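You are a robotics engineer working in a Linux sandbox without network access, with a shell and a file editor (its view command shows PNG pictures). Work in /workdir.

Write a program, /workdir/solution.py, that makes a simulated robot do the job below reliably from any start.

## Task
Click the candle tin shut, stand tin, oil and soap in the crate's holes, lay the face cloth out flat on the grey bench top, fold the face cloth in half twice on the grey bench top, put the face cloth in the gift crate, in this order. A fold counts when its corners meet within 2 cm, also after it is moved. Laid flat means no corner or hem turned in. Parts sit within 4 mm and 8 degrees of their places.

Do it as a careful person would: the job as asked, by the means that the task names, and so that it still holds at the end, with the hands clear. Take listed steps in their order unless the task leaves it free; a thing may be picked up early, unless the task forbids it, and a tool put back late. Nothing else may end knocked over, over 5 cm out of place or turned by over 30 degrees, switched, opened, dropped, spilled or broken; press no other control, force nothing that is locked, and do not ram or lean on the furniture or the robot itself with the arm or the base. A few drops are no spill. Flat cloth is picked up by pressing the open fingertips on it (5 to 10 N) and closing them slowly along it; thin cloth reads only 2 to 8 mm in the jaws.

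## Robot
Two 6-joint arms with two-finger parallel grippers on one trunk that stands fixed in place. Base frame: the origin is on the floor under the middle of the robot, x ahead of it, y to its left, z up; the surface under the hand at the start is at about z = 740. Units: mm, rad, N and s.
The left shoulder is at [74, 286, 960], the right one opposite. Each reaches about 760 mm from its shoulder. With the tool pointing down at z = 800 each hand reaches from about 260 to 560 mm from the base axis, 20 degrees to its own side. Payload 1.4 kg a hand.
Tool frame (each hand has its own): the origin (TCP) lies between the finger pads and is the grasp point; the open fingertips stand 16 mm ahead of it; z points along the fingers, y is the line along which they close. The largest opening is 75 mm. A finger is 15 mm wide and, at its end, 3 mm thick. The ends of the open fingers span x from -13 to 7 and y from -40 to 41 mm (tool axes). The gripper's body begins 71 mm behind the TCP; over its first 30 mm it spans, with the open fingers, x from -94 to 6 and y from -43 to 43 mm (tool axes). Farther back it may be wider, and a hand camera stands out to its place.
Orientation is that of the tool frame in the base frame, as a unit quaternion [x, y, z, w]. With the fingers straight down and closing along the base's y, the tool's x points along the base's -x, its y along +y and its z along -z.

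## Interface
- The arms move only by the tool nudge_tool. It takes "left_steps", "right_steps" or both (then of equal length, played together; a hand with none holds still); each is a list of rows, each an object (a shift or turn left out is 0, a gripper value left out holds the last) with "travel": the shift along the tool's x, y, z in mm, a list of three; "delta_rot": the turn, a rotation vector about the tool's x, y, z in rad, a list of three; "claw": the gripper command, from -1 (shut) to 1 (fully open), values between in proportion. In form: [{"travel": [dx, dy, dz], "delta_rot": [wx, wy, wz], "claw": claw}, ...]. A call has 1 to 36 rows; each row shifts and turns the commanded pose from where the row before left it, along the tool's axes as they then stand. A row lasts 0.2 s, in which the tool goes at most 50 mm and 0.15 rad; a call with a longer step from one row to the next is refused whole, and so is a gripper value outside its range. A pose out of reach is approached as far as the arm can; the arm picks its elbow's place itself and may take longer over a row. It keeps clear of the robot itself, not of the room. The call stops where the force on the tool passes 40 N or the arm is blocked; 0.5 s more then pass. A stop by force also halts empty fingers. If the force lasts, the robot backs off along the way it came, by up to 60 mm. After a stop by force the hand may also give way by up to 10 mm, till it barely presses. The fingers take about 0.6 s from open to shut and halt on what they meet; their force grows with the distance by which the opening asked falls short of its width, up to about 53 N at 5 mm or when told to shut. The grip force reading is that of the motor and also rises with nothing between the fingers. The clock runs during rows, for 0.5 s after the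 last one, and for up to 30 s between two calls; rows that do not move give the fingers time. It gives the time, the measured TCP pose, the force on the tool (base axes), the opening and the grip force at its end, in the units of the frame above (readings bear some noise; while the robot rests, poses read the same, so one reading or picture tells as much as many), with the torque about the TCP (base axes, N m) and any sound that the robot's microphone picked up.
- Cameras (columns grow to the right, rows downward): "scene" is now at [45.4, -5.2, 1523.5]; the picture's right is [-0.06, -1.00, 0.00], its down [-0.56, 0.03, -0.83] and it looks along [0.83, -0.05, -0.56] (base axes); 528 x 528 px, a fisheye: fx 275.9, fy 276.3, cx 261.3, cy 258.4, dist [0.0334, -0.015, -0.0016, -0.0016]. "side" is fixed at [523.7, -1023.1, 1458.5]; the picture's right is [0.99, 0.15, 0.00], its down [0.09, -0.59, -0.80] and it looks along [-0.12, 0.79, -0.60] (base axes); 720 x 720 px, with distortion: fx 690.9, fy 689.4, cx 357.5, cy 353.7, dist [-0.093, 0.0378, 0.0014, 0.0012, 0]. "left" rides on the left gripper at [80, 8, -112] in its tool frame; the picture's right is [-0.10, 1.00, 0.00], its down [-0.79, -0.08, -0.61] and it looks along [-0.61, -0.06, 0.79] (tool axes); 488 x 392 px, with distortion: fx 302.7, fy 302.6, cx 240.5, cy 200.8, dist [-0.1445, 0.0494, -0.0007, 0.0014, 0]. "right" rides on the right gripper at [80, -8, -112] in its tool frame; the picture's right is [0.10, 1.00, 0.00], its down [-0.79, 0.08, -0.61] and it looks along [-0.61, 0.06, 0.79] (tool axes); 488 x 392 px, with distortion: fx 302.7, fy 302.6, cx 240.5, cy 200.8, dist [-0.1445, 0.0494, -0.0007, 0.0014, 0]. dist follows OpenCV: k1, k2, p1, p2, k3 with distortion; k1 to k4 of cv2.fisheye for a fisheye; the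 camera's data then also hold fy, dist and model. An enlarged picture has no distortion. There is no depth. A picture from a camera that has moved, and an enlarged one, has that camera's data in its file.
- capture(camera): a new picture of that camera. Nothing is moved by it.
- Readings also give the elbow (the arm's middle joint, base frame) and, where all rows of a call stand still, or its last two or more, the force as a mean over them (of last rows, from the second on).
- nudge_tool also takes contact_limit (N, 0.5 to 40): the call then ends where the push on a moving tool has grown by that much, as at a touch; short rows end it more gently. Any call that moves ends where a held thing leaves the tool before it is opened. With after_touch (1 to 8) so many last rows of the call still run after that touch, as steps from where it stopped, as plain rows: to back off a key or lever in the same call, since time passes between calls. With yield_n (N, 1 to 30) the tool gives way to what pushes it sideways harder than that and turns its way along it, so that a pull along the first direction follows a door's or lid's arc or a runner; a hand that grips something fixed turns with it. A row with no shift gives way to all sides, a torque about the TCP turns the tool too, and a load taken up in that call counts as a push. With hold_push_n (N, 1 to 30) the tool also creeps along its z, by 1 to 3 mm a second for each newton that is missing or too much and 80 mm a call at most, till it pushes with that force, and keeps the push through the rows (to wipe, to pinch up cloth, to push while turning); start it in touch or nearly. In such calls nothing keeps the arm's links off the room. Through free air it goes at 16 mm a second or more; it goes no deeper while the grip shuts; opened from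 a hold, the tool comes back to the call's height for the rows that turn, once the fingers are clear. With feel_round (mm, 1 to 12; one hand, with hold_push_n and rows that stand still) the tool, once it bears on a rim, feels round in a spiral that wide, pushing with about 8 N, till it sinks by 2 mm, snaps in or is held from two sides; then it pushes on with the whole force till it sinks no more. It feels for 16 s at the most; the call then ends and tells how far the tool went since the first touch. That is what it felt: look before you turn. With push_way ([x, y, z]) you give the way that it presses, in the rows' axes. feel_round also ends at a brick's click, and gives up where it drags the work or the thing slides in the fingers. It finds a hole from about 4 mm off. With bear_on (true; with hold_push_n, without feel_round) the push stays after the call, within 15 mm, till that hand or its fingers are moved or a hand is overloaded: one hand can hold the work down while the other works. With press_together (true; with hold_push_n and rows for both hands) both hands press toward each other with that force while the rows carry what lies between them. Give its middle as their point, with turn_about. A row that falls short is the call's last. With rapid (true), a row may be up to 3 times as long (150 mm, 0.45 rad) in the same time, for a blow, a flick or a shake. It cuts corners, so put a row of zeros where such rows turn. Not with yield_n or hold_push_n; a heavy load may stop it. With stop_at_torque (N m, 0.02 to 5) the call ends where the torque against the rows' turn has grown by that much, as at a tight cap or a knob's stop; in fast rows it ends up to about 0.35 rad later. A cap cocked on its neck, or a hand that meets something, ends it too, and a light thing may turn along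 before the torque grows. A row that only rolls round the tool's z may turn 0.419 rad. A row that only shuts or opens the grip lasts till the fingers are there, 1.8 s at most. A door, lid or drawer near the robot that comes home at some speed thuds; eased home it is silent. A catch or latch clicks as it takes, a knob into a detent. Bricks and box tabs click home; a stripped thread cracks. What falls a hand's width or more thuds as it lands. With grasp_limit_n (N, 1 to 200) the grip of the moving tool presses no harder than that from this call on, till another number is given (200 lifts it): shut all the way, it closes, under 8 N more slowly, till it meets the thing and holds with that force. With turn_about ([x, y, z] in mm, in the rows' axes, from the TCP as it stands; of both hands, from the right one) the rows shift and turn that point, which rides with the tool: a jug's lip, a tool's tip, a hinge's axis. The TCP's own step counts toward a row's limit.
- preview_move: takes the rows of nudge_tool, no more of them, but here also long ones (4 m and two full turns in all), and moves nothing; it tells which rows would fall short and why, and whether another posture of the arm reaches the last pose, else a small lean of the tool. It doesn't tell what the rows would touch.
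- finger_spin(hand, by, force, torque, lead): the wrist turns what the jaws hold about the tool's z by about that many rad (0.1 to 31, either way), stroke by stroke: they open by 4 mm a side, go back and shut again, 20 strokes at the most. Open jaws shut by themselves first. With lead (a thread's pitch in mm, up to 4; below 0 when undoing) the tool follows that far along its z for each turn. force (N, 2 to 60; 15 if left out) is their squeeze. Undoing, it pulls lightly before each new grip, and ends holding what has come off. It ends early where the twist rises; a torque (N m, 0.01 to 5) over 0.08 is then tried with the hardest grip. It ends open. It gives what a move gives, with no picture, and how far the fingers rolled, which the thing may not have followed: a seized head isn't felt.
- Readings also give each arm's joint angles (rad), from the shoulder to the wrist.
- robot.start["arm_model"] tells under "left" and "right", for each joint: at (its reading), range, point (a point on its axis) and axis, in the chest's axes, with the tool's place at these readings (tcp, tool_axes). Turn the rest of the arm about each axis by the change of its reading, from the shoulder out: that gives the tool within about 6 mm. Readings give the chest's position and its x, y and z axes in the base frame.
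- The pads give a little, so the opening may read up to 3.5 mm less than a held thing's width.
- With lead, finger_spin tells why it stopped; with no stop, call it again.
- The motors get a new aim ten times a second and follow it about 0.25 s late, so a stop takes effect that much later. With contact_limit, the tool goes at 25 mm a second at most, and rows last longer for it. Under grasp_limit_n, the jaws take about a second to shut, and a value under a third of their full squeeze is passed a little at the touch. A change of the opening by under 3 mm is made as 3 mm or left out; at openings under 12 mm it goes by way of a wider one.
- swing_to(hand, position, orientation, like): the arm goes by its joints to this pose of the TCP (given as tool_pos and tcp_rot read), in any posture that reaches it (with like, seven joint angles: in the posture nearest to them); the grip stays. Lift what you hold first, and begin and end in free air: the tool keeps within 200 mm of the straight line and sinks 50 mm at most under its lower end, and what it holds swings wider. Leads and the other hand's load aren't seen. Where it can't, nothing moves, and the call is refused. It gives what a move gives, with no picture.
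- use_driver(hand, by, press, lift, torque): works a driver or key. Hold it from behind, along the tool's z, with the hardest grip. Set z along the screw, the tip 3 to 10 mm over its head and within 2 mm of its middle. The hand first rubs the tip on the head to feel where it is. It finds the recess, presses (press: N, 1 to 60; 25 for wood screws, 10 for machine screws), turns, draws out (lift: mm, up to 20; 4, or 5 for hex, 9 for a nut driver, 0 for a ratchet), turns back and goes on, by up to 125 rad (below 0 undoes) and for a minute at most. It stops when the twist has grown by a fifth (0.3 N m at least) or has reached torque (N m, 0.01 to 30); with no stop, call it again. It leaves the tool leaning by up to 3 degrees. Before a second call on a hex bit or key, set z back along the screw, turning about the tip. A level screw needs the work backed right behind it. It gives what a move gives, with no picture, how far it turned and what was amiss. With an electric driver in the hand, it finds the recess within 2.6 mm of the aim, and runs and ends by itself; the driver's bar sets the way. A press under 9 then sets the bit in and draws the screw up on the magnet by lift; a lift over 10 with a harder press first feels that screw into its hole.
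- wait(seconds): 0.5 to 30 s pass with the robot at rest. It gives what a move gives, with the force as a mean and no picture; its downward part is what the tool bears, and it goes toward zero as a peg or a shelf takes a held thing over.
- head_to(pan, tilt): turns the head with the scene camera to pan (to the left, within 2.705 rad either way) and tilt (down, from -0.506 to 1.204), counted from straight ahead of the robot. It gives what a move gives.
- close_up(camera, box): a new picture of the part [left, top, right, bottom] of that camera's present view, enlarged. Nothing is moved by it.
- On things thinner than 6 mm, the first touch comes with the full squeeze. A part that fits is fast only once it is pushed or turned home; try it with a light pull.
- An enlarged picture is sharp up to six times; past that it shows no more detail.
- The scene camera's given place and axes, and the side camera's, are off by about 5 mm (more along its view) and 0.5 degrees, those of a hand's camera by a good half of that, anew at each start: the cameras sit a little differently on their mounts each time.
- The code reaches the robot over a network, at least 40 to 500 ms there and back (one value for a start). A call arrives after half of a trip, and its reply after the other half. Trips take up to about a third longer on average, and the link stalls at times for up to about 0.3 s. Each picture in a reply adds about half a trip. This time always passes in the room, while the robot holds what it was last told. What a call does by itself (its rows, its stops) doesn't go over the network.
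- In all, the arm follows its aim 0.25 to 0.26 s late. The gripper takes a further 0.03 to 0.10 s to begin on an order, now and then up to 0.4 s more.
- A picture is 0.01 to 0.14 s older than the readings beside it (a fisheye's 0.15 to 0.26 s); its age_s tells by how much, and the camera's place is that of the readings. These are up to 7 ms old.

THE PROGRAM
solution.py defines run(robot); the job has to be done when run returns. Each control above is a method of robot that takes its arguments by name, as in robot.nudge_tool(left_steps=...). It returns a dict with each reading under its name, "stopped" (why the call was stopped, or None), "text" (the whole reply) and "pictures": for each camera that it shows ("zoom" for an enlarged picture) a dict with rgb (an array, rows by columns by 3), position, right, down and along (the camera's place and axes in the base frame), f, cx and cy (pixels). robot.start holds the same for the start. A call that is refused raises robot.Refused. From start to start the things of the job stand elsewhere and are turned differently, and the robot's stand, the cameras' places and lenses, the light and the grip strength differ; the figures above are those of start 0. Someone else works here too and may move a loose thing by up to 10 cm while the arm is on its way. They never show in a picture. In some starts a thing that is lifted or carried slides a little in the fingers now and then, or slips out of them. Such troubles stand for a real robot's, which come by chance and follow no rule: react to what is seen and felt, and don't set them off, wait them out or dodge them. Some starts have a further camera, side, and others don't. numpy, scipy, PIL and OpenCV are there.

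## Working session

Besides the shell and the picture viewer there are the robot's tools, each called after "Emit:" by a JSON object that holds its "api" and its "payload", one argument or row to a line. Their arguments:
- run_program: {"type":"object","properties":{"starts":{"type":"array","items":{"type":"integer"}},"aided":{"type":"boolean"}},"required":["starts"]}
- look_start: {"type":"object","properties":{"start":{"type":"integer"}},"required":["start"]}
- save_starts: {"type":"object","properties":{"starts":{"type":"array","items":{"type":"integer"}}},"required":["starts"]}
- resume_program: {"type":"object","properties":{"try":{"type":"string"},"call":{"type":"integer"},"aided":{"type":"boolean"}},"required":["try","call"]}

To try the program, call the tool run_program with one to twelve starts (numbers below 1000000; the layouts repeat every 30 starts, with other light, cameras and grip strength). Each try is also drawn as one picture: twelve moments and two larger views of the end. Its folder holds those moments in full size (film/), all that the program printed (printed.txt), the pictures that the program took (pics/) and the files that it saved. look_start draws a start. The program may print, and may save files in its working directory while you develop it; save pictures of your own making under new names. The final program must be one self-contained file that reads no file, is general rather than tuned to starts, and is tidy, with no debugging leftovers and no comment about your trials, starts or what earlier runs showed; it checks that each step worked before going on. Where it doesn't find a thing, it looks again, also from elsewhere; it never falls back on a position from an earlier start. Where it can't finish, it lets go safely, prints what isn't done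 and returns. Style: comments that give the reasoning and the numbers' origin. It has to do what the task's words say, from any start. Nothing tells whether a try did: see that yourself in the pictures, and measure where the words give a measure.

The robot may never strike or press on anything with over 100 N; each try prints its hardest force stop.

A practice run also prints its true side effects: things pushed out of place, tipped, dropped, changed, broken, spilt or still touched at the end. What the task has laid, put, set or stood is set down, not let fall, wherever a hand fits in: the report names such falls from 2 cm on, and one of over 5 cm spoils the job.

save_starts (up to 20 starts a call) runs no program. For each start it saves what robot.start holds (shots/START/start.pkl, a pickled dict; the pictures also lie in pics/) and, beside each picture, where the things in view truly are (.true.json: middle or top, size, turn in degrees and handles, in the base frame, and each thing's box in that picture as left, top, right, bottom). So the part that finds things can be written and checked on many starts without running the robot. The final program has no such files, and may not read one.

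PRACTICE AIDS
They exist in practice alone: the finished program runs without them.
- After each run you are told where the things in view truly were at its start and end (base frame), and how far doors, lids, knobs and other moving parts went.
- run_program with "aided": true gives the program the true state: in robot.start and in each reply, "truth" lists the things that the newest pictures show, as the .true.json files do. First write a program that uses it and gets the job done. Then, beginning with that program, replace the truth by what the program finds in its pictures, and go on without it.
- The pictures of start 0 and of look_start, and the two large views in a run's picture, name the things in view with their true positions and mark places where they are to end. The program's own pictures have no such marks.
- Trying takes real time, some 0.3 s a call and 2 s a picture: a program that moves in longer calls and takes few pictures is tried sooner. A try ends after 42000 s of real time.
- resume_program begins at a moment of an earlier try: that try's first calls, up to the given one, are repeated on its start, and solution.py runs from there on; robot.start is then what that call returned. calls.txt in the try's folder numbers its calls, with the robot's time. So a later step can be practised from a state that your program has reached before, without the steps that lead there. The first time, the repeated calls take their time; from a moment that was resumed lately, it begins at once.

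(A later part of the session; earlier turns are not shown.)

View /workdir/dev/m1.png

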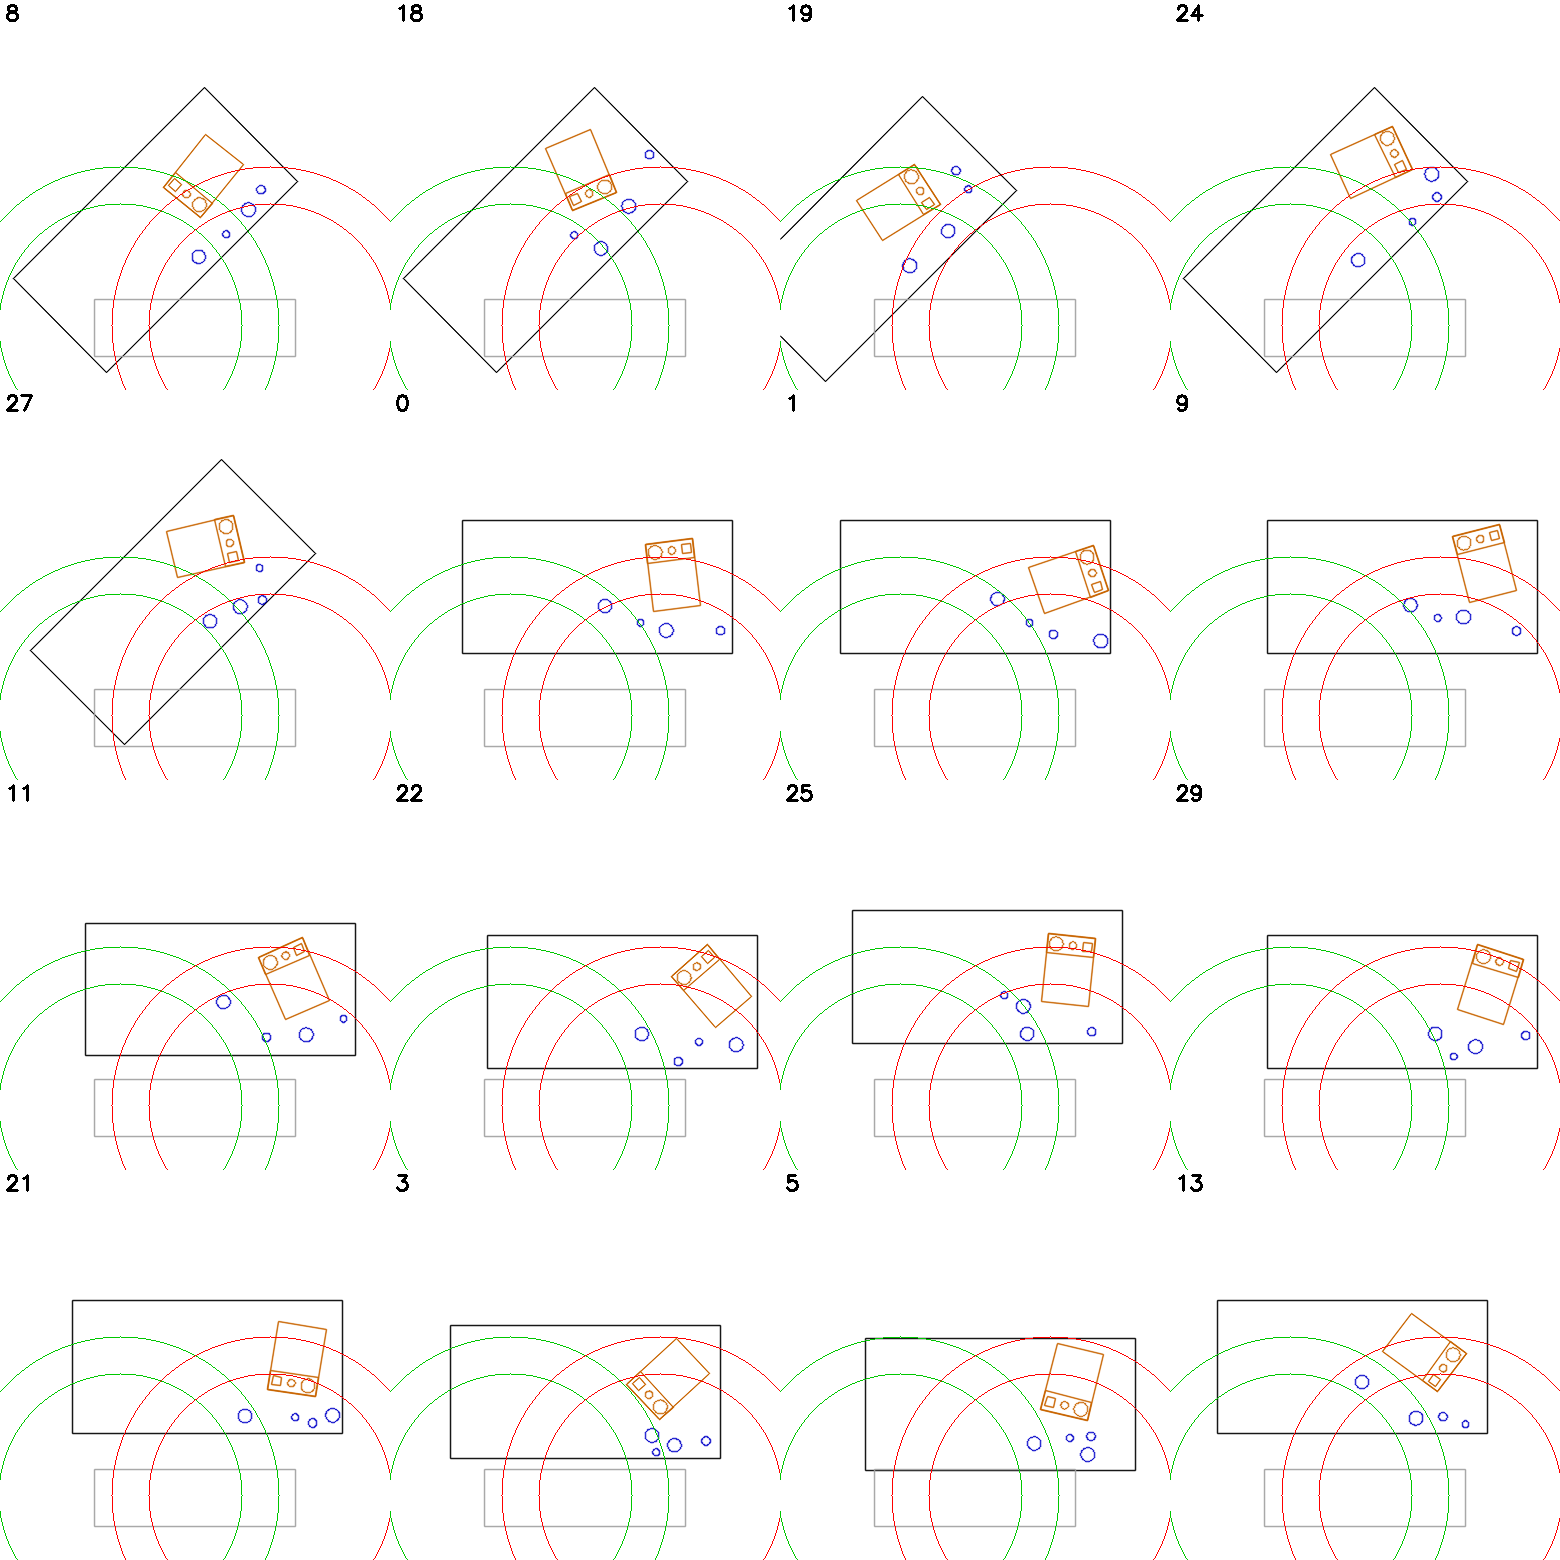

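```bash
cd /workdir && sed -n 60,281p src/20_camera.py
```

```text
    def pixels(self, points):
        local = (np.asarray(points, float) - self.eye) @ self.T[:3, :3]
        if self.fisheye:
            xy = unit(local[..., :2]) * np.arctan2(norm(local[..., :2]), local[..., 2])[..., None]
        else:
            xy = local[..., :2] / np.maximum(local[..., 2:], 1.0)
        return self.distort(xy) * self.focal + self.centre

    def rays(self, pixels):
        seen = (np.asarray(pixels, float) - self.centre) / self.focal
        xy = seen.copy()
        for _ in range(8):
            xy += seen - self.distort(xy)
        local = at_height(unit(xy) * np.sin(norm(xy))[..., None], np.cos(norm(xy))) if self.fisheye \
            else unit(at_height(xy, 1.0))
        return local @ self.T[:3, :3].T

    def on_level(self, pixels, z):
        rays = self.rays(pixels)
        return self.eye + rays * (z - self.eye[2]) / np.minimum(rays[..., 2:], -1e-2)

    def scale(self, point):
        """Pixels per mm at a point."""
        return min(norm(self.pixels(point + self.T[:3, 0]) - self.pixels(point)), self.focal[0] / 50)

    def box(self, point, half):
        """The part of the picture, of the picture's own shape, with `half` mm to both sides of a point."""
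        reach = min(half * self.scale(point) / self.size[0], 0.49) * self.size
        centre = np.clip(self.pixels(point), reach + 1, self.size - reach - 1)
        return np.r_[centre - reach, centre + reach]

    def within(self, pixels, margin=3):
        return ((pixels >= margin) & (pixels <= self.size - 1 - margin)).all(-1)

    def sample(self, image, pixels):
        grid = pixels.reshape(-1, pixels.shape[-2], 2).astype(np.float32)
        values = cv2.remap(np.asarray(image, np.float32), grid[..., 0], grid[..., 1], cv2.INTER_LINEAR,
                           borderMode=cv2.BORDER_REPLICATE)
        return values.reshape(pixels.shape[:-1] + image.shape[2:])

    def silhouette(self, bodies):
        return painted([self.pixels(corners) for corners in bodies], self.shape)

    def over_bench(self, margin):
        """The mask of the pixels that look at the bench top, widened by `margin` mm."""
        if self.bench is None:
            return np.ones(self.shape, bool)
        n = self.size // 4
        grid = np.stack(np.meshgrid(np.arange(n[0]), np.arange(n[1])), -1) * 4 + 1.5
        beyond = (abs(apply(inv(self.bench), self.on_level(grid, TABLE))[..., :2]) - BENCH).max(-1)
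        return cv2.resize(beyond.astype(np.float32), tuple(self.size)) < margin

    @cached_property
    def screened(self):
        return grown(self.silhouette(self.screens), 4)

    @cached_property
    def tones(self):
        """Hue, strength of colour and lightness, each against the bench's grey."""
        smooth = cv2.GaussianBlur(self.rgb, (0, 0), 0.8)
        r, g, b = np.moveaxis(np.log(smooth + 8), -1, 0)
        chroma, light = np.dstack([r - (g + b) / 2, 0.866 * (g - b)]), smooth.mean(2)
        dull = (norm(chroma) < 0.25) & (light > 50) & (light < 175)
        top = dull & self.over_bench(-10) & ~self.screened
        dull = top if top.sum() > 1500 else dull
        if dull.any():
            chroma, light = chroma - np.median(chroma[dull], 0), light / np.median(light[dull])
        return np.degrees(bearing(chroma)), norm(chroma), light

    def mask(self, colour):
        hue, strength, light = self.tones
        if colour == "grey":
            found = (strength < 0.15) & (light > 0.6) & (light < 1.4)
        elif colour == "cream":
            found = (strength < 0.45) & (light > 1.5) & (hue > 20) & (hue < 130)
        else:
            low, high, least = COLOURS[colour]
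            found = (hue > low) & (hue < high) & (strength > least)
        return found & ~self.screened

    def hidden(self, points, solids):
        """Which points lie outside the picture, behind a screen or behind one of the solids."""
        pixels = self.pixels(points)
        steps = np.r_[2:100:3, 100:260:10][:, None, None]       # a crate's wall is 6 mm thick
        sight = points + np.minimum(steps, norm(self.eye - points)[:, None]) * unit(self.eye - points)
        return (~self.within(pixels) | (self.sample(self.screened, pixels) > 0)
                | (distance(sight, solids).min(0) < -0.3))


# ------------------------------------------------- finding things in a view

def slide(view, evidence, bodies, reach):
    """Slides the silhouette of `bodies` by up to `reach` pixels to where the evidence (+1 for the
    thing's colour, -1 for bare bench) fills it and ends round it. Gives the shift and the score."""
    outlines = [np.clip(view.pixels(corners), -400, 900) for corners in bodies]
    low, high = np.vstack(outlines).min(0), np.vstack(outlines).max(0)
    rim, reach = max(2, int(0.1 * (high - low).min())), int(reach) + 1
    low, high = low.astype(int) - rim - 1, high.astype(int) + rim + 2
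    inside = painted([o - low for o in outlines], tuple((high - low)[::-1]))
    template = np.float32((1.5 * inside - 0.5 * grown(inside, rim)) / max(inside.sum(), 1))
    window = cv2.warpAffine(evidence.astype(np.float32), np.c_[np.eye(2), reach - low],
                            tuple(high - low + 2 * reach))
    _, score, _, at = cv2.minMaxLoc(cv2.matchTemplate(window, template, cv2.TM_CCORR))
    return np.array(at, float) - reach, score


def slide_onto(view, evidence, thing, T, reach):
    """The pose, level with T and within about `reach` mm of it, that suits the evidence best."""
    score = 0.0
    for share in (1.0, 0.25):       # twice, since the silhouette changes with the place
        middle = apply(T, thing.middle)
        shift, score = slide(view, evidence, thing.bodies(T), min(share * reach * view.scale(middle), 150))
        T = shifted(T, view.on_level(view.pixels(middle) + shift, middle[2]) - middle)
    return T, score


def edges_of(view, thing, T):
    """Points on a thing's edges in its own frame, their directions, and which are on its outline.
    The outline runs so that the thing lies to its right in the picture."""
    spacing = max(1.2, 5 / view.scale(T[:3, 3]), thing.radius / 25)
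    hulls = []
    for hull in thing.hulls:
        pixels = view.pixels(apply(T, hull)) if not view.fisheye else apply(inv(view.T) @ T, hull)
        if view.fisheye:
            pixels = 300 * pixels[:, :2] / pixels[:, 2:]
        hulls.append(hull[cv2.convexHull(pixels.astype(np.float32), returnPoints=False)[:, 0]])
    outlines = [cv2.convexHull(view.pixels(apply(T, hull)).astype(np.float32)) for hull in hulls]
    pieces = []
    for k, corners in enumerate(hulls + list(thing.lines)):
        points, ways = along_loop(corners, spacing)
        keep = np.ones(len(points), bool)
        if k < len(hulls):
            for other in outlines[:k] + outlines[k + 1:]:
                keep &= [cv2.pointPolygonTest(other, tuple(map(float, p)), False) < 0
                         for p in view.pixels(apply(T, points))]
        pieces.append((points[keep], ways[keep], np.full(keep.sum(), k < len(hulls))))
    return [np.concatenate(column) for column in zip(*pieces)]


def edge_offsets(view, evidence, pixels, normals, outer, window):
    """How far along each normal the nearest strong edge lies, and how clear it is: where the
    evidence drops, or, without it, where the picture changes. On an outline the change of colour
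    counts for more than that of lightness, which shadows and the bench's edge have too."""
    image = view.rgb if evidence is None else 60 * evidence
    steps = np.arange(-3 * window - 2, 3 * window + 2.1, 0.5)
    sideways = normals[:, ::-1] * (1, -1)
    profiles = np.mean([view.sample(image, (pixels + s * sideways)[:, None] + steps[:, None] * normals[:, None])
                        for s in (-1.5, -0.5, 0.5, 1.5)], 0)
    slope = gaussian_filter1d(profiles, 1.5, axis=1, order=1)
    if evidence is None:
        strength = norm(slope - 0.75 * outer[:, None, None] * slope.mean(-1, keepdims=True)) / np.sqrt(3)
    else:
        strength = np.maximum(-slope, 0)
    weights = strength ** 3 * np.exp(-0.5 * (steps / window) ** 2) + 1e-9
    total = weights.sum(1)
    return weights @ steps / total, total / (total + 30)        # half weight at about 2 levels a step


# A pose, the share of the visible edge points that agree with it, and its covariance.
Fit = namedtuple("Fit", "T share covariance")


def fit_edges(view, thing, T, spread, solids=(), evidence=None, window=4.0):
    """Refines a pose until the thing's edges lie on those of the picture. `spread` tells how far
    it may shift along (mm) and turn about (rad) its own axes. The wide first rounds follow the
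    outline in `evidence`."""
    spread = np.maximum(np.asarray(spread, float), 1e-5)
    centre = pose(thing.middle)

    def moved(x):
        return T @ centre @ pose(x[..., :3], rotmat(x[..., 3:])) @ inv(centre)

    x = np.zeros(6)
    windows = [w for w in (20, 13, 8, 5, 4, 3, 2.5, 2, 1.5, 1.5, 1.2, 1, 1, 1) if w <= window]
    for w in windows:
        now, rough = moved(x), evidence is not None and w > 2.5
        points, ways, outer = edges_of(view, thing, now)
        own = thing.solids(now) if thing is CRATE else []
        keep = ~view.hidden(apply(now, points), list(solids) + own) & (outer | (not rough))
        if keep.sum() < 10:
            return Fit(now, 0.0, np.diag(spread ** 2))
        points, ways, outer = points[keep], ways[keep], outer[keep]
        pixels = view.pixels(apply(now, points))
        normals = unit(view.pixels(apply(now, points + 0.1 * ways)) - pixels)[:, ::-1] * (1, -1)
        offsets, clear = edge_offsets(view, evidence if rough else None, pixels, normals, outer, w)
        nudged = view.pixels(apply(moved(x + np.diag(spread) * 1e-3), points))
        J = ((nudged - pixels) * normals).sum(-1).T * 1e3
        step = np.zeros(6)
        for _ in range(5):
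            # Neighbouring points err alike, so each counts as if it were off by the window's width.
            weights = clear / (1 + ((offsets - J @ step) / (0.5 * w)) ** 2) / w ** 2
            doubt = inv((J.T * weights) @ J + np.eye(6))
            step = doubt @ ((J.T * weights) @ offsets - x / spread)
        x += step * spread
        share = np.mean(clear * (abs(offsets - J @ step) < 0.7))
    show(view, apply(moved(x), points), thing.name, share)  #D
    return Fit(moved(x), share, doubt * spread * spread[:, None])


def plan_view(view, image, centre, half, cell, z=TABLE):
    """An image as seen from straight above: rows run along x, columns along y."""
    steps = np.arange(-half, half + cell / 2, cell)
    grid = at_height(np.stack(np.meshgrid(steps, steps, indexing="ij"), -1) + centre[:2], z)
    pixels = view.pixels(grid)
    values = view.sample(image, pixels)
    return (values.T * view.within(pixels, 0).T).T, grid


def best_rectangle(scores, grid, half):
    """The pose of the rectangle with these half sizes that holds the most of a plan view's scores."""
    cell, middle = norm(grid[0, 1] - grid[0, 0]), (len(grid) - 1) / 2
    size = tuple(int(2 * h / cell) // 2 * 2 + 1 for h in half[::-1])
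    tries = []
    for yaw in np.radians(np.arange(-90, 90, 2.0)):
        R = turn(2, yaw)[:2, :2]
        back = np.c_[R.T, middle - R.T @ (middle, middle)]
        turned = cv2.warpAffine(scores.astype(np.float32), back, scores.shape,
                                flags=cv2.WARP_INVERSE_MAP | cv2.INTER_LINEAR)
        _, score, _, at = cv2.minMaxLoc(cv2.blur(turned, size, borderType=cv2.BORDER_CONSTANT))
        tries.append((score, yaw, grid.mean((0, 1))[:2] + R @ (np.array(at[::-1]) - middle) * cell))
    score, yaw, xy = max(tries, key=lambda t: t[0])
    return standing(xy, yaw), score
```

```bash
cd /workdir; ls; ls src dev; wc -l src/*.py dev/*.py
```

```text
dbg
dev
pics
runs
shots
solution.py
src
start0
dev:
b1.py
base0.py
build.py
bx.py
c0.py
c1.py
c2.py
c3.py
c4.py
c5.py
c6.py
c7.py
c8.py
c9.py
cal.pkl
cm.py
common.py
cv1.py
cv2_.py
debug.py
dm.py
dry.py
e1.py
e2.py
e3.py
e4.py
e5.py
fit0.py
fit1.py
fit2.py
fx.py
hs.py
kin0.py
layouts.py
locks
m1.png
m2.png
m3.png
mock.py
mont.py
old_folds.py
shape.py
sol.py
summ.py
t1.py
t2.py
t3.py
t_ik.py
top.py
util.py
x1.py

src:
10_geometry.py
15_things.py
20_camera.py
30_robot.py
40_survey.py
55_cloth_sight.py
60_cloth_moves.py
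65_cloth_work.py
   248 src/10_geometry.py
    92 src/15_things.py
   281 src/20_camera.py
   286 src/30_robot.py
   181 src/40_survey.py
   122 src/55_cloth_sight.py
   222 src/60_cloth_moves.py
   168 src/65_cloth_work.py
     4 dev/b1.py
    84 dev/base0.py
    21 dev/build.py
    36 dev/bx.py
   119 dev/c0.py
    11 dev/c1.py
    22 dev/c2.py
    14 dev/c3.py
     9 dev/c4.py
     7 dev/c5.py
    62 dev/c6.py
    56 dev/c7.py
    45 dev/c8.py
    17 dev/c9.py
     9 dev/cm.py
    10 dev/common.py
    26 dev/cv1.py
    24 dev/cv2_.py
    97 dev/debug.py
     9 dev/dm.py
    28 dev/dry.py
    23 dev/e1.py
    30 dev/e2.py
     8 dev/e3.py
    16 dev/e4.py
    18 dev/e5.py
    83 dev/fit0.py
    18 dev/fit1.py
    27 dev/fit2.py
    49 dev/fx.py
    18 dev/hs.py
    43 dev/kin0.py
    29 dev/layouts.py
    11 dev/mock.py
     9 dev/mont.py
    45 dev/old_folds.py
    44 dev/shape.py
  1698 dev/sol.py
    11 dev/summ.py
    21 dev/t1.py
    29 dev/t2.py
    35 dev/t3.py
     7 dev/t_ik.py
    15 dev/top.py
    11 dev/util.py
     4 dev/x1.py
  4612 total
```

```bash
cd /workdir; cat src/10_geometry.py src/15_things.py
```

```text
from collections import namedtuple
from functools import cached_property, lru_cache
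from itertools import permutations, product

import cv2
import numpy as np
from numpy.linalg import inv
from scipy.ndimage import gaussian_filter1d
from scipy.optimize import least_squares
from scipy.spatial.transform import Rotation

# Units are mm, rad and N. Poses are 4 x 4 matrices in the base frame.
TABLE = 740.0                       # the bench top's height, from the task
UP = np.array([0.0, 0.0, 1.0])


class Trouble(Exception):
    """A step that did not work; the caller may look again and retry."""


# ---------------------------------------------------------------- geometry

def turn(axis, angle):
    """Rotation matrices about x (0), y (1) or z (2), for any array of angles."""
    angle = np.asarray(angle, float)
    i, j = (axis + 1) % 3, (axis + 2) % 3
    R = np.zeros(angle.shape + (3, 3))
    R[..., axis, axis] = 1
    R[..., i, i] = R[..., j, j] = np.cos(angle)
    R[..., j, i] = np.sin(angle)
    R[..., i, j] = -np.sin(angle)
    return R


def pose(p, R=np.eye(3)):
    p = np.asarray(p, float)
    T = np.zeros(np.broadcast_shapes(p.shape[:-1], R.shape[:-2]) + (4, 4))
    T[..., :3, :3], T[..., :3, 3], T[..., 3, 3] = R, p, 1
    return T


def standing(xy, yaw=0.0, z=TABLE):
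    """The pose of an upright thing whose foot is at xy."""
    return pose(at_height(xy, z), turn(2, yaw))


def shifted(T, by):
    return pose(T[..., :3, 3] + by, T[..., :3, :3])


def apply(T, points):
    return np.asarray(points, float) @ np.swapaxes(T[..., :3, :3], -1, -2) + (
        T[..., None, :3, 3] if T.ndim > 2 else T[:3, 3])


def rotvec(R):
    return Rotation.from_matrix(R).as_rotvec()


def rotmat(v):
    angle = norm(v)[..., None, None]
    K = np.cross(np.eye(3), unit(v)[..., None, :])
    return np.eye(3) + np.sin(angle) * K + (1 - np.cos(angle)) * K @ K


def wrap(angle, period=2 * np.pi):
    return (angle + period / 2) % period - period / 2


def unit(v):
    return v / (np.linalg.norm(v, axis=-1, keepdims=True) + 1e-12)


def norm(v):
    return np.linalg.norm(v, axis=-1)


def bearing(v):
    return np.arctan2(v[..., 1], v[..., 0])


def heading(angle):
    return np.stack([np.cos(angle), np.sin(angle)], -1)


def cross2(a, b):
    return a[..., 0] * b[..., 1] - a[..., 1] * b[..., 0]


def at_height(xy, z):
    xy = np.asarray(xy, float)[..., :2]
    return np.concatenate([xy, np.broadcast_to(z, xy.shape[:-1])[..., None]], -1)


def yaw_of(T):
    return bearing(T[..., :2, 0])


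def lean_of(T):
    """The angle between a thing's own z and the vertical."""
    return np.arccos(np.clip(T[2, 2], -1, 1))


FINGERS_DOWN = np.diag([-1.0, 1.0, -1.0])


def tool(azimuth, tilt=0.0, lean=0.0):
    """A hand's orientation: fingers down, camera behind and looking towards `azimuth`; then the
    fingertips swung forward by `tilt` (the jaws stay level) and to the left by `lean`."""
    return turn(2, azimuth) @ turn(1, -np.asarray(tilt)) @ turn(0, lean) @ FINGERS_DOWN


def tool_angles(R):
    M = R @ FINGERS_DOWN
    return np.array([np.arctan2(M[1, 0], M[0, 0]), np.arcsin(M[2, 0]), np.arctan2(M[2, 1], M[2, 2])])


# -------------------------------------------------------------- kinematics
# Link sizes and joint ranges are those of robot.start["arm_model"], taken at the posture with the
# upper arm upright and the fingers down. `side` is +1 for the left arm and -1 for the right.
UPPER_ARM = 264.0
FOREARM = np.array([245.0, 0.0, 60.0])
WRIST_DROP = 74.0                           # from the wrist's pitch axis to its centre
WRIST_TO_TCP = np.array([-44.0, 0.0, -166.3])
# The elbow is straight at 0.24 rad; stopping at 0.42 keeps away from that singularity.
JOINT_RANGE = np.array([[-2.583, 3.019], [-1.536, 2.059], [0.42, 3.054],
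                        [-1.536, 1.536], [0.035, 3.107], [-2.059, 2.059]])


def arm_base(side):
    return np.array([60.0, 300.0 * side, 960.0])


def forward(side, q):
    """The poses of shoulder, elbow, forearm's end and TCP at the joint angles q."""
    q = np.moveaxis(np.asarray(q, float), -1, 0)
    base = pose(arm_base(side), turn(2, -side * q[0]))
    shoulder = base @ pose([20, 0, 0], turn(1, q[1]))
    elbow = shoulder @ pose([0, 0, UPPER_ARM], turn(1, q[2] - np.pi / 2))
    wrist = elbow @ pose(FOREARM, turn(1, q[3] - np.pi / 2))
    flange = wrist @ pose([0, 0, -WRIST_DROP], turn(0, side * (q[4] - np.pi / 2)) @ turn(2, side * q[5]))
    return shoulder, elbow, wrist, flange @ pose(WRIST_TO_TCP, FINGERS_DOWN)


def inverse(side, T):
    """Joint angles for TCP poses, elbow up. Out of reach, the elbow's angle leaves its range."""
    R = T[..., :3, :3] @ FINGERS_DOWN
    centre = T[..., :3, 3] - R @ WRIST_TO_TCP - arm_base(side)
    swing = bearing(centre)
    M = turn(2, -swing) @ R
    pitch = np.arctan2(M[..., 0, 2], M[..., 2, 2])
    out = norm(centre[..., :2]) - 20 + WRIST_DROP * np.sin(pitch)
    up = centre[..., 2] + WRIST_DROP * np.cos(pitch)
    a, b, wanted = UPPER_ARM, norm(FOREARM), np.hypot(out, up)
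    d = np.clip(wanted, 20, a + b - 1e-6)
    q1 = np.pi / 2 - np.arctan2(up, out) - np.arccos((a * a + d * d - b * b) / (2 * a * d))
    q2 = np.pi + np.arctan2(FOREARM[2], FOREARM[0]) - np.arccos((a * a + b * b - d * d) / (2 * a * b))
    q2 = q2 - np.maximum(wanted - d, 0) / 1000
    return np.stack([-side * swing, q1, q2, pitch - q1 - q2 + np.pi,
                     np.pi / 2 + side * np.arcsin(np.clip(-M[..., 1, 2], -1, 1)),
                     side * np.arctan2(M[..., 1, 0], M[..., 1, 1])], -1)


# ------------------------------------------------------------------ shapes
# The gripper in its tool frame: the task's figures, with the finger's taper read off a side view.
# A finger's front edge is at x = 6; by height z, where its back edge lies and how thick it is.
FINGER_Z = np.array([-66.0, -56.0, -44.0, -32.0, -10.0, 16.0])
FINGER_BACK = np.array([-94.0, -94.0, -62.0, -48.0, -28.0, -6.0])
FINGER_THICK = np.array([25.0, 25.0, 21.0, 16.0, 7.0, 3.0])
FINGERTIP = 16.0
WIDE_OPEN = 75.0


@lru_cache
def hand_spheres(side, opening):
    """Spheres (x, y, z, radius) that cover the hand, in the tool frame."""
    rows = []
    for z in (14.5, 7, -2, -12, -22, -33, -45, -56):
        back, thick = np.interp(z, FINGER_Z, FINGER_BACK), np.interp(z, FINGER_Z, FINGER_THICK)
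        r = thick / 2
        for x in np.linspace(6 - r, back + r, max(2, int((6 - back) / max(thick, 7)) + 1)):
            rows += [(x, s * (opening / 2 + r), z, r) for s in (-1, 1)]
    rows += [(x, y, -77, 14) for x in (-6, -31, -56, -82) for y in (-31, -10, 10, 31)]
    rows += [(-44, 0, z, 31) for z in (-105, -135, -165)] + [(-80, 0, -98, 18)]
    rows += [(x, 6 * side, -119, 8) for x in (0, 20, 40, 60)] + [(84, 8 * side, -118, 19)]
    return np.array(rows)


def hand_hulls(opening):
    """The corners of convex pieces that cover the hand, in the tool frame."""
    hulls = [[(x, y, z) for x in (6, -94) for y in (-45, 45) for z in (-68, -101)]]
    for side in (-1, 1):
        slices = [[(x, side * (opening / 2 + y), z) for x in (6, back) for y in (0, thick)]
                  for z, back, thick in zip(FINGER_Z, FINGER_BACK, FINGER_THICK)]
        hulls += [a + b for a, b in zip(slices, slices[1:])]
    return np.array(hulls, float)


def moved_spheres(T, spheres):
    centres = apply(T, spheres[:, :3])
    return np.concatenate([centres, np.broadcast_to(spheres[:, 3:], centres.shape[:-1] + (1,))], -1)


def link_spheres(side, T):
    """Spheres that cover the upper arm (the first four), the forearm and the wrist's motors."""
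    shoulder, elbow, wrist, _ = forward(side, inverse(side, T))
    upper = np.array([(0, 0, z, 40) for z in (60, 130, 200, 264)], float)
    fore = np.array([(x, 0, 55, 42) for x in (30, 85, 140, 195, 245)], float)
    motors = np.array([(20, 0, -30, 42), (60, 0, -74, 38), (80, 0, -74, 36)], float)
    return np.concatenate([moved_spheres(shoulder, upper), moved_spheres(elbow, fore),
                           moved_spheres(wrist, motors)], -2)


def solid(T, x=(0, 0), y=(0, 0), z=(0, 0), radius=0.0):
    """An upright box with rounded sides, given by its extents in the frame T; with extents of
    zero in x and y it is a cylinder."""
    centre = apply(T, [np.mean(x), np.mean(y), 0])
    return np.array([centre[0], centre[1], yaw_of(T), (x[1] - x[0]) / 2, (y[1] - y[0]) / 2, radius,
                     centre[2] + z[0], centre[2] + z[1]])


def distance(points, solids):
    """From each point to the nearest of the solids; below zero inside one."""
    nearest = np.full(points.shape[:-1], 1e4)
    for x, y, yaw, half_x, half_y, radius, low, high in solids:
        dx, dy, c, s = points[..., 0] - x, points[..., 1] - y, np.cos(yaw), np.sin(yaw)
        a, b = abs(c * dx + s * dy) - half_x, abs(c * dy - s * dx) - half_y
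        a = np.hypot(np.maximum(a, 0), np.maximum(b, 0)) + np.minimum(np.maximum(a, b), 0) - radius
        b = np.maximum(low - points[..., 2], points[..., 2] - high)
        nearest = np.minimum(nearest, np.hypot(np.maximum(a, 0), np.maximum(b, 0))
                             + np.minimum(np.maximum(a, b), 0))
    return nearest


def gap(spheres, solids):
    return (distance(spheres[..., :3], solids) - spheres[..., 3]).min(-1)


def gap_between(a, b):
    """The least gap between two sets of spheres."""
    p, q = a[..., :3], b[..., :3]
    d2 = (p ** 2).sum(-1)[..., :, None] + (q ** 2).sum(-1)[..., None, :] - 2 * p @ np.swapaxes(q, -1, -2)
    return (np.sqrt(abs(d2)) - a[..., :, None, 3] - b[..., None, :, 3]).min((-1, -2))


# The robot's own shoulder plate and mast, measured in its head camera's picture.
OWN_BODY = [solid(np.eye(4), (-65, 162), (-402, 402), (850, 895)),
            solid(pose([-30, 0, 0]), z=(895, 1500), radius=30)]


# ------------------------------------------------------------------ things

def ring(radius, z, at=(0, 0), n=48):
    return at_height(at + radius * heading(np.arange(n) * 2 * np.pi / n), z)


def rectangle(half_x, half_y, z, at=(0, 0)):
    return at_height(at + np.array([(-1, -1), (1, -1), (1, 1), (-1, 1)]) * (half_x, half_y), z)


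def rounded_cube(size, r):
    grid = np.stack(np.meshgrid(*[(0, 0.4, 1)] * 3), -1).reshape(-1, 3)[1:]
    corner = size / 2 - r + r * unit(grid)
    return np.vstack([corner * (a, b, c) for a in (-1, 1) for b in (-1, 1) for c in (-1, 1)]) + UP * size / 2


def along_loop(corners, spacing):
    """Evenly spaced points on a closed polygon, and its direction at each."""
    sides = np.roll(corners, -1, 0) - corners
    ends = np.cumsum(norm(sides))
    n = max(int(ends[-1] / spacing), 8)
    at = (np.arange(n) + 0.5) * ends[-1] / n
    i = np.searchsorted(ends, at)
    return corners[i] + sides[i] - unit(sides[i]) * (ends[i] - at)[:, None], unit(sides[i])


class Thing:
    """A rigid thing; its frame is at the middle of its foot. `hulls` are its convex pieces, which
    make its outline in a picture, and `lines` the closed edges that may show within that outline."""

    def __init__(self, name, colour, hulls, lines=(), square=False):
        self.name, self.colour, self.hulls, self.lines, self.square = name, colour, hulls, lines, square
        corners = np.vstack(hulls)
        self.radius, self.height = corners[:, 0].max(), corners[:, 2].max()
        self.middle = UP * self.height / 2

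    def bodies(self, T):
        return [apply(T, hull) for hull in self.hulls]

    def solids(self, T):
        r = self.radius
        if self.square:
            return [solid(T, (-r, r), (-r, r), (0, self.height))]
        if lean_of(T) > 0.6:
            return [solid(standing(T[:2, 3], bearing(T[:2, 2]), T[2, 3]), (0, self.height), (-r, r), (-r, r))]
        return [solid(T, z=(0, self.height), radius=r)]

    def spheres(self):
        reach = self.radius * (1.3 if self.square else 1.0) - 3
        centres = np.vstack([ring(reach, z, n=12) for z in (3, self.height / 2, self.height - 3)])
        return np.c_[centres, np.full(len(centres), 3.0)]


class Crate(Thing):
    """The crate's x points from the cloth's bay to the block with the holes."""
    X, Y, RIM, WALL, FLOOR = 142.0, 102.0, 40.0, 6.0, 5.0
    BLOCK_X, BLOCK_TOP = 60.0, 22.0

    def __init__(self):
        x, y, w, top = self.X, self.Y, self.WALL, self.BLOCK_TOP
        block = rectangle((x - w - self.BLOCK_X) / 2, y - w, top, ((x - w + self.BLOCK_X) / 2, 0))
        lines = [rectangle(x, y, self.RIM), rectangle(x - w, y - w, self.RIM), block,
                 ring(27.75, top, HOLES["tin"]), ring(14.75, top, HOLES["oil"]),
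                 rectangle(17.8, 17.8, top, HOLES["soap"])]
        super().__init__("crate", "wood", [np.vstack([rectangle(x, y, 0), lines[0]])], lines)

    def solids(self, T):
        x, y, w, high = self.X, self.Y, self.WALL, (0, self.RIM)
        return [solid(T, (-x, x), (-y, y), (0, self.FLOOR)),
                solid(T, (self.BLOCK_X, x), (-y, y), (0, self.BLOCK_TOP)),
                solid(T, (-x, w - x), (-y, y), high), solid(T, (x - w, x), (-y, y), high),
                solid(T, (-x, x), (-y, w - y), high), solid(T, (-x, x), (y - w, y), high)]


# All sizes, and the holes' places in the crate's frame, were measured in enlarged pictures.
# The holes leave 0.75 mm all round each thing.
HOLES = {"tin": np.array([98.0, 60.0]), "oil": np.array([98.0, -7.0]), "soap": np.array([98.0, -66.0])}
CRATE = Crate()
BAY = np.array([(CRATE.BLOCK_X - CRATE.X + CRATE.WALL) / 2, 0.0, CRATE.FLOOR])
LID_SEAT = 40.0                     # the height of the lid's rim on the shut tin
TIN_BODY = np.vstack([ring(26.1, 0), ring(26.85, 0.8), ring(26.85, 40.3)])
LID_SKIN = np.vstack([ring(27.7, 0), ring(27.7, 12.1), ring(26.8, 13.0)])
LID = Thing("lid", "copper", [LID_SKIN])
OPEN_TIN = Thing("open tin", "copper", [TIN_BODY, np.vstack([ring(25, 40), ring(25, 50)])], [ring(25, 50)])
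TIN = Thing("tin", "copper", [TIN_BODY, LID_SKIN + UP * LID_SEAT])
OIL = Thing("oil", "blue", [np.vstack([ring(12.9, 0), ring(13.9, 1), ring(13.9, 51.5), ring(11.4, 56.5)]),
                            np.vstack([ring(9.8, 62), ring(9.8, 75.2), ring(9, 76)])])
SOAP = Thing("soap", "green", [rounded_cube(34, 2.1)], square=True)
BENCH = np.array([265.0, 540.0])    # half its depth and length; its frame's x points to the wall
BENCH_TOP = Thing("bench", "grey", [rectangle(*BENCH, 0)])
```

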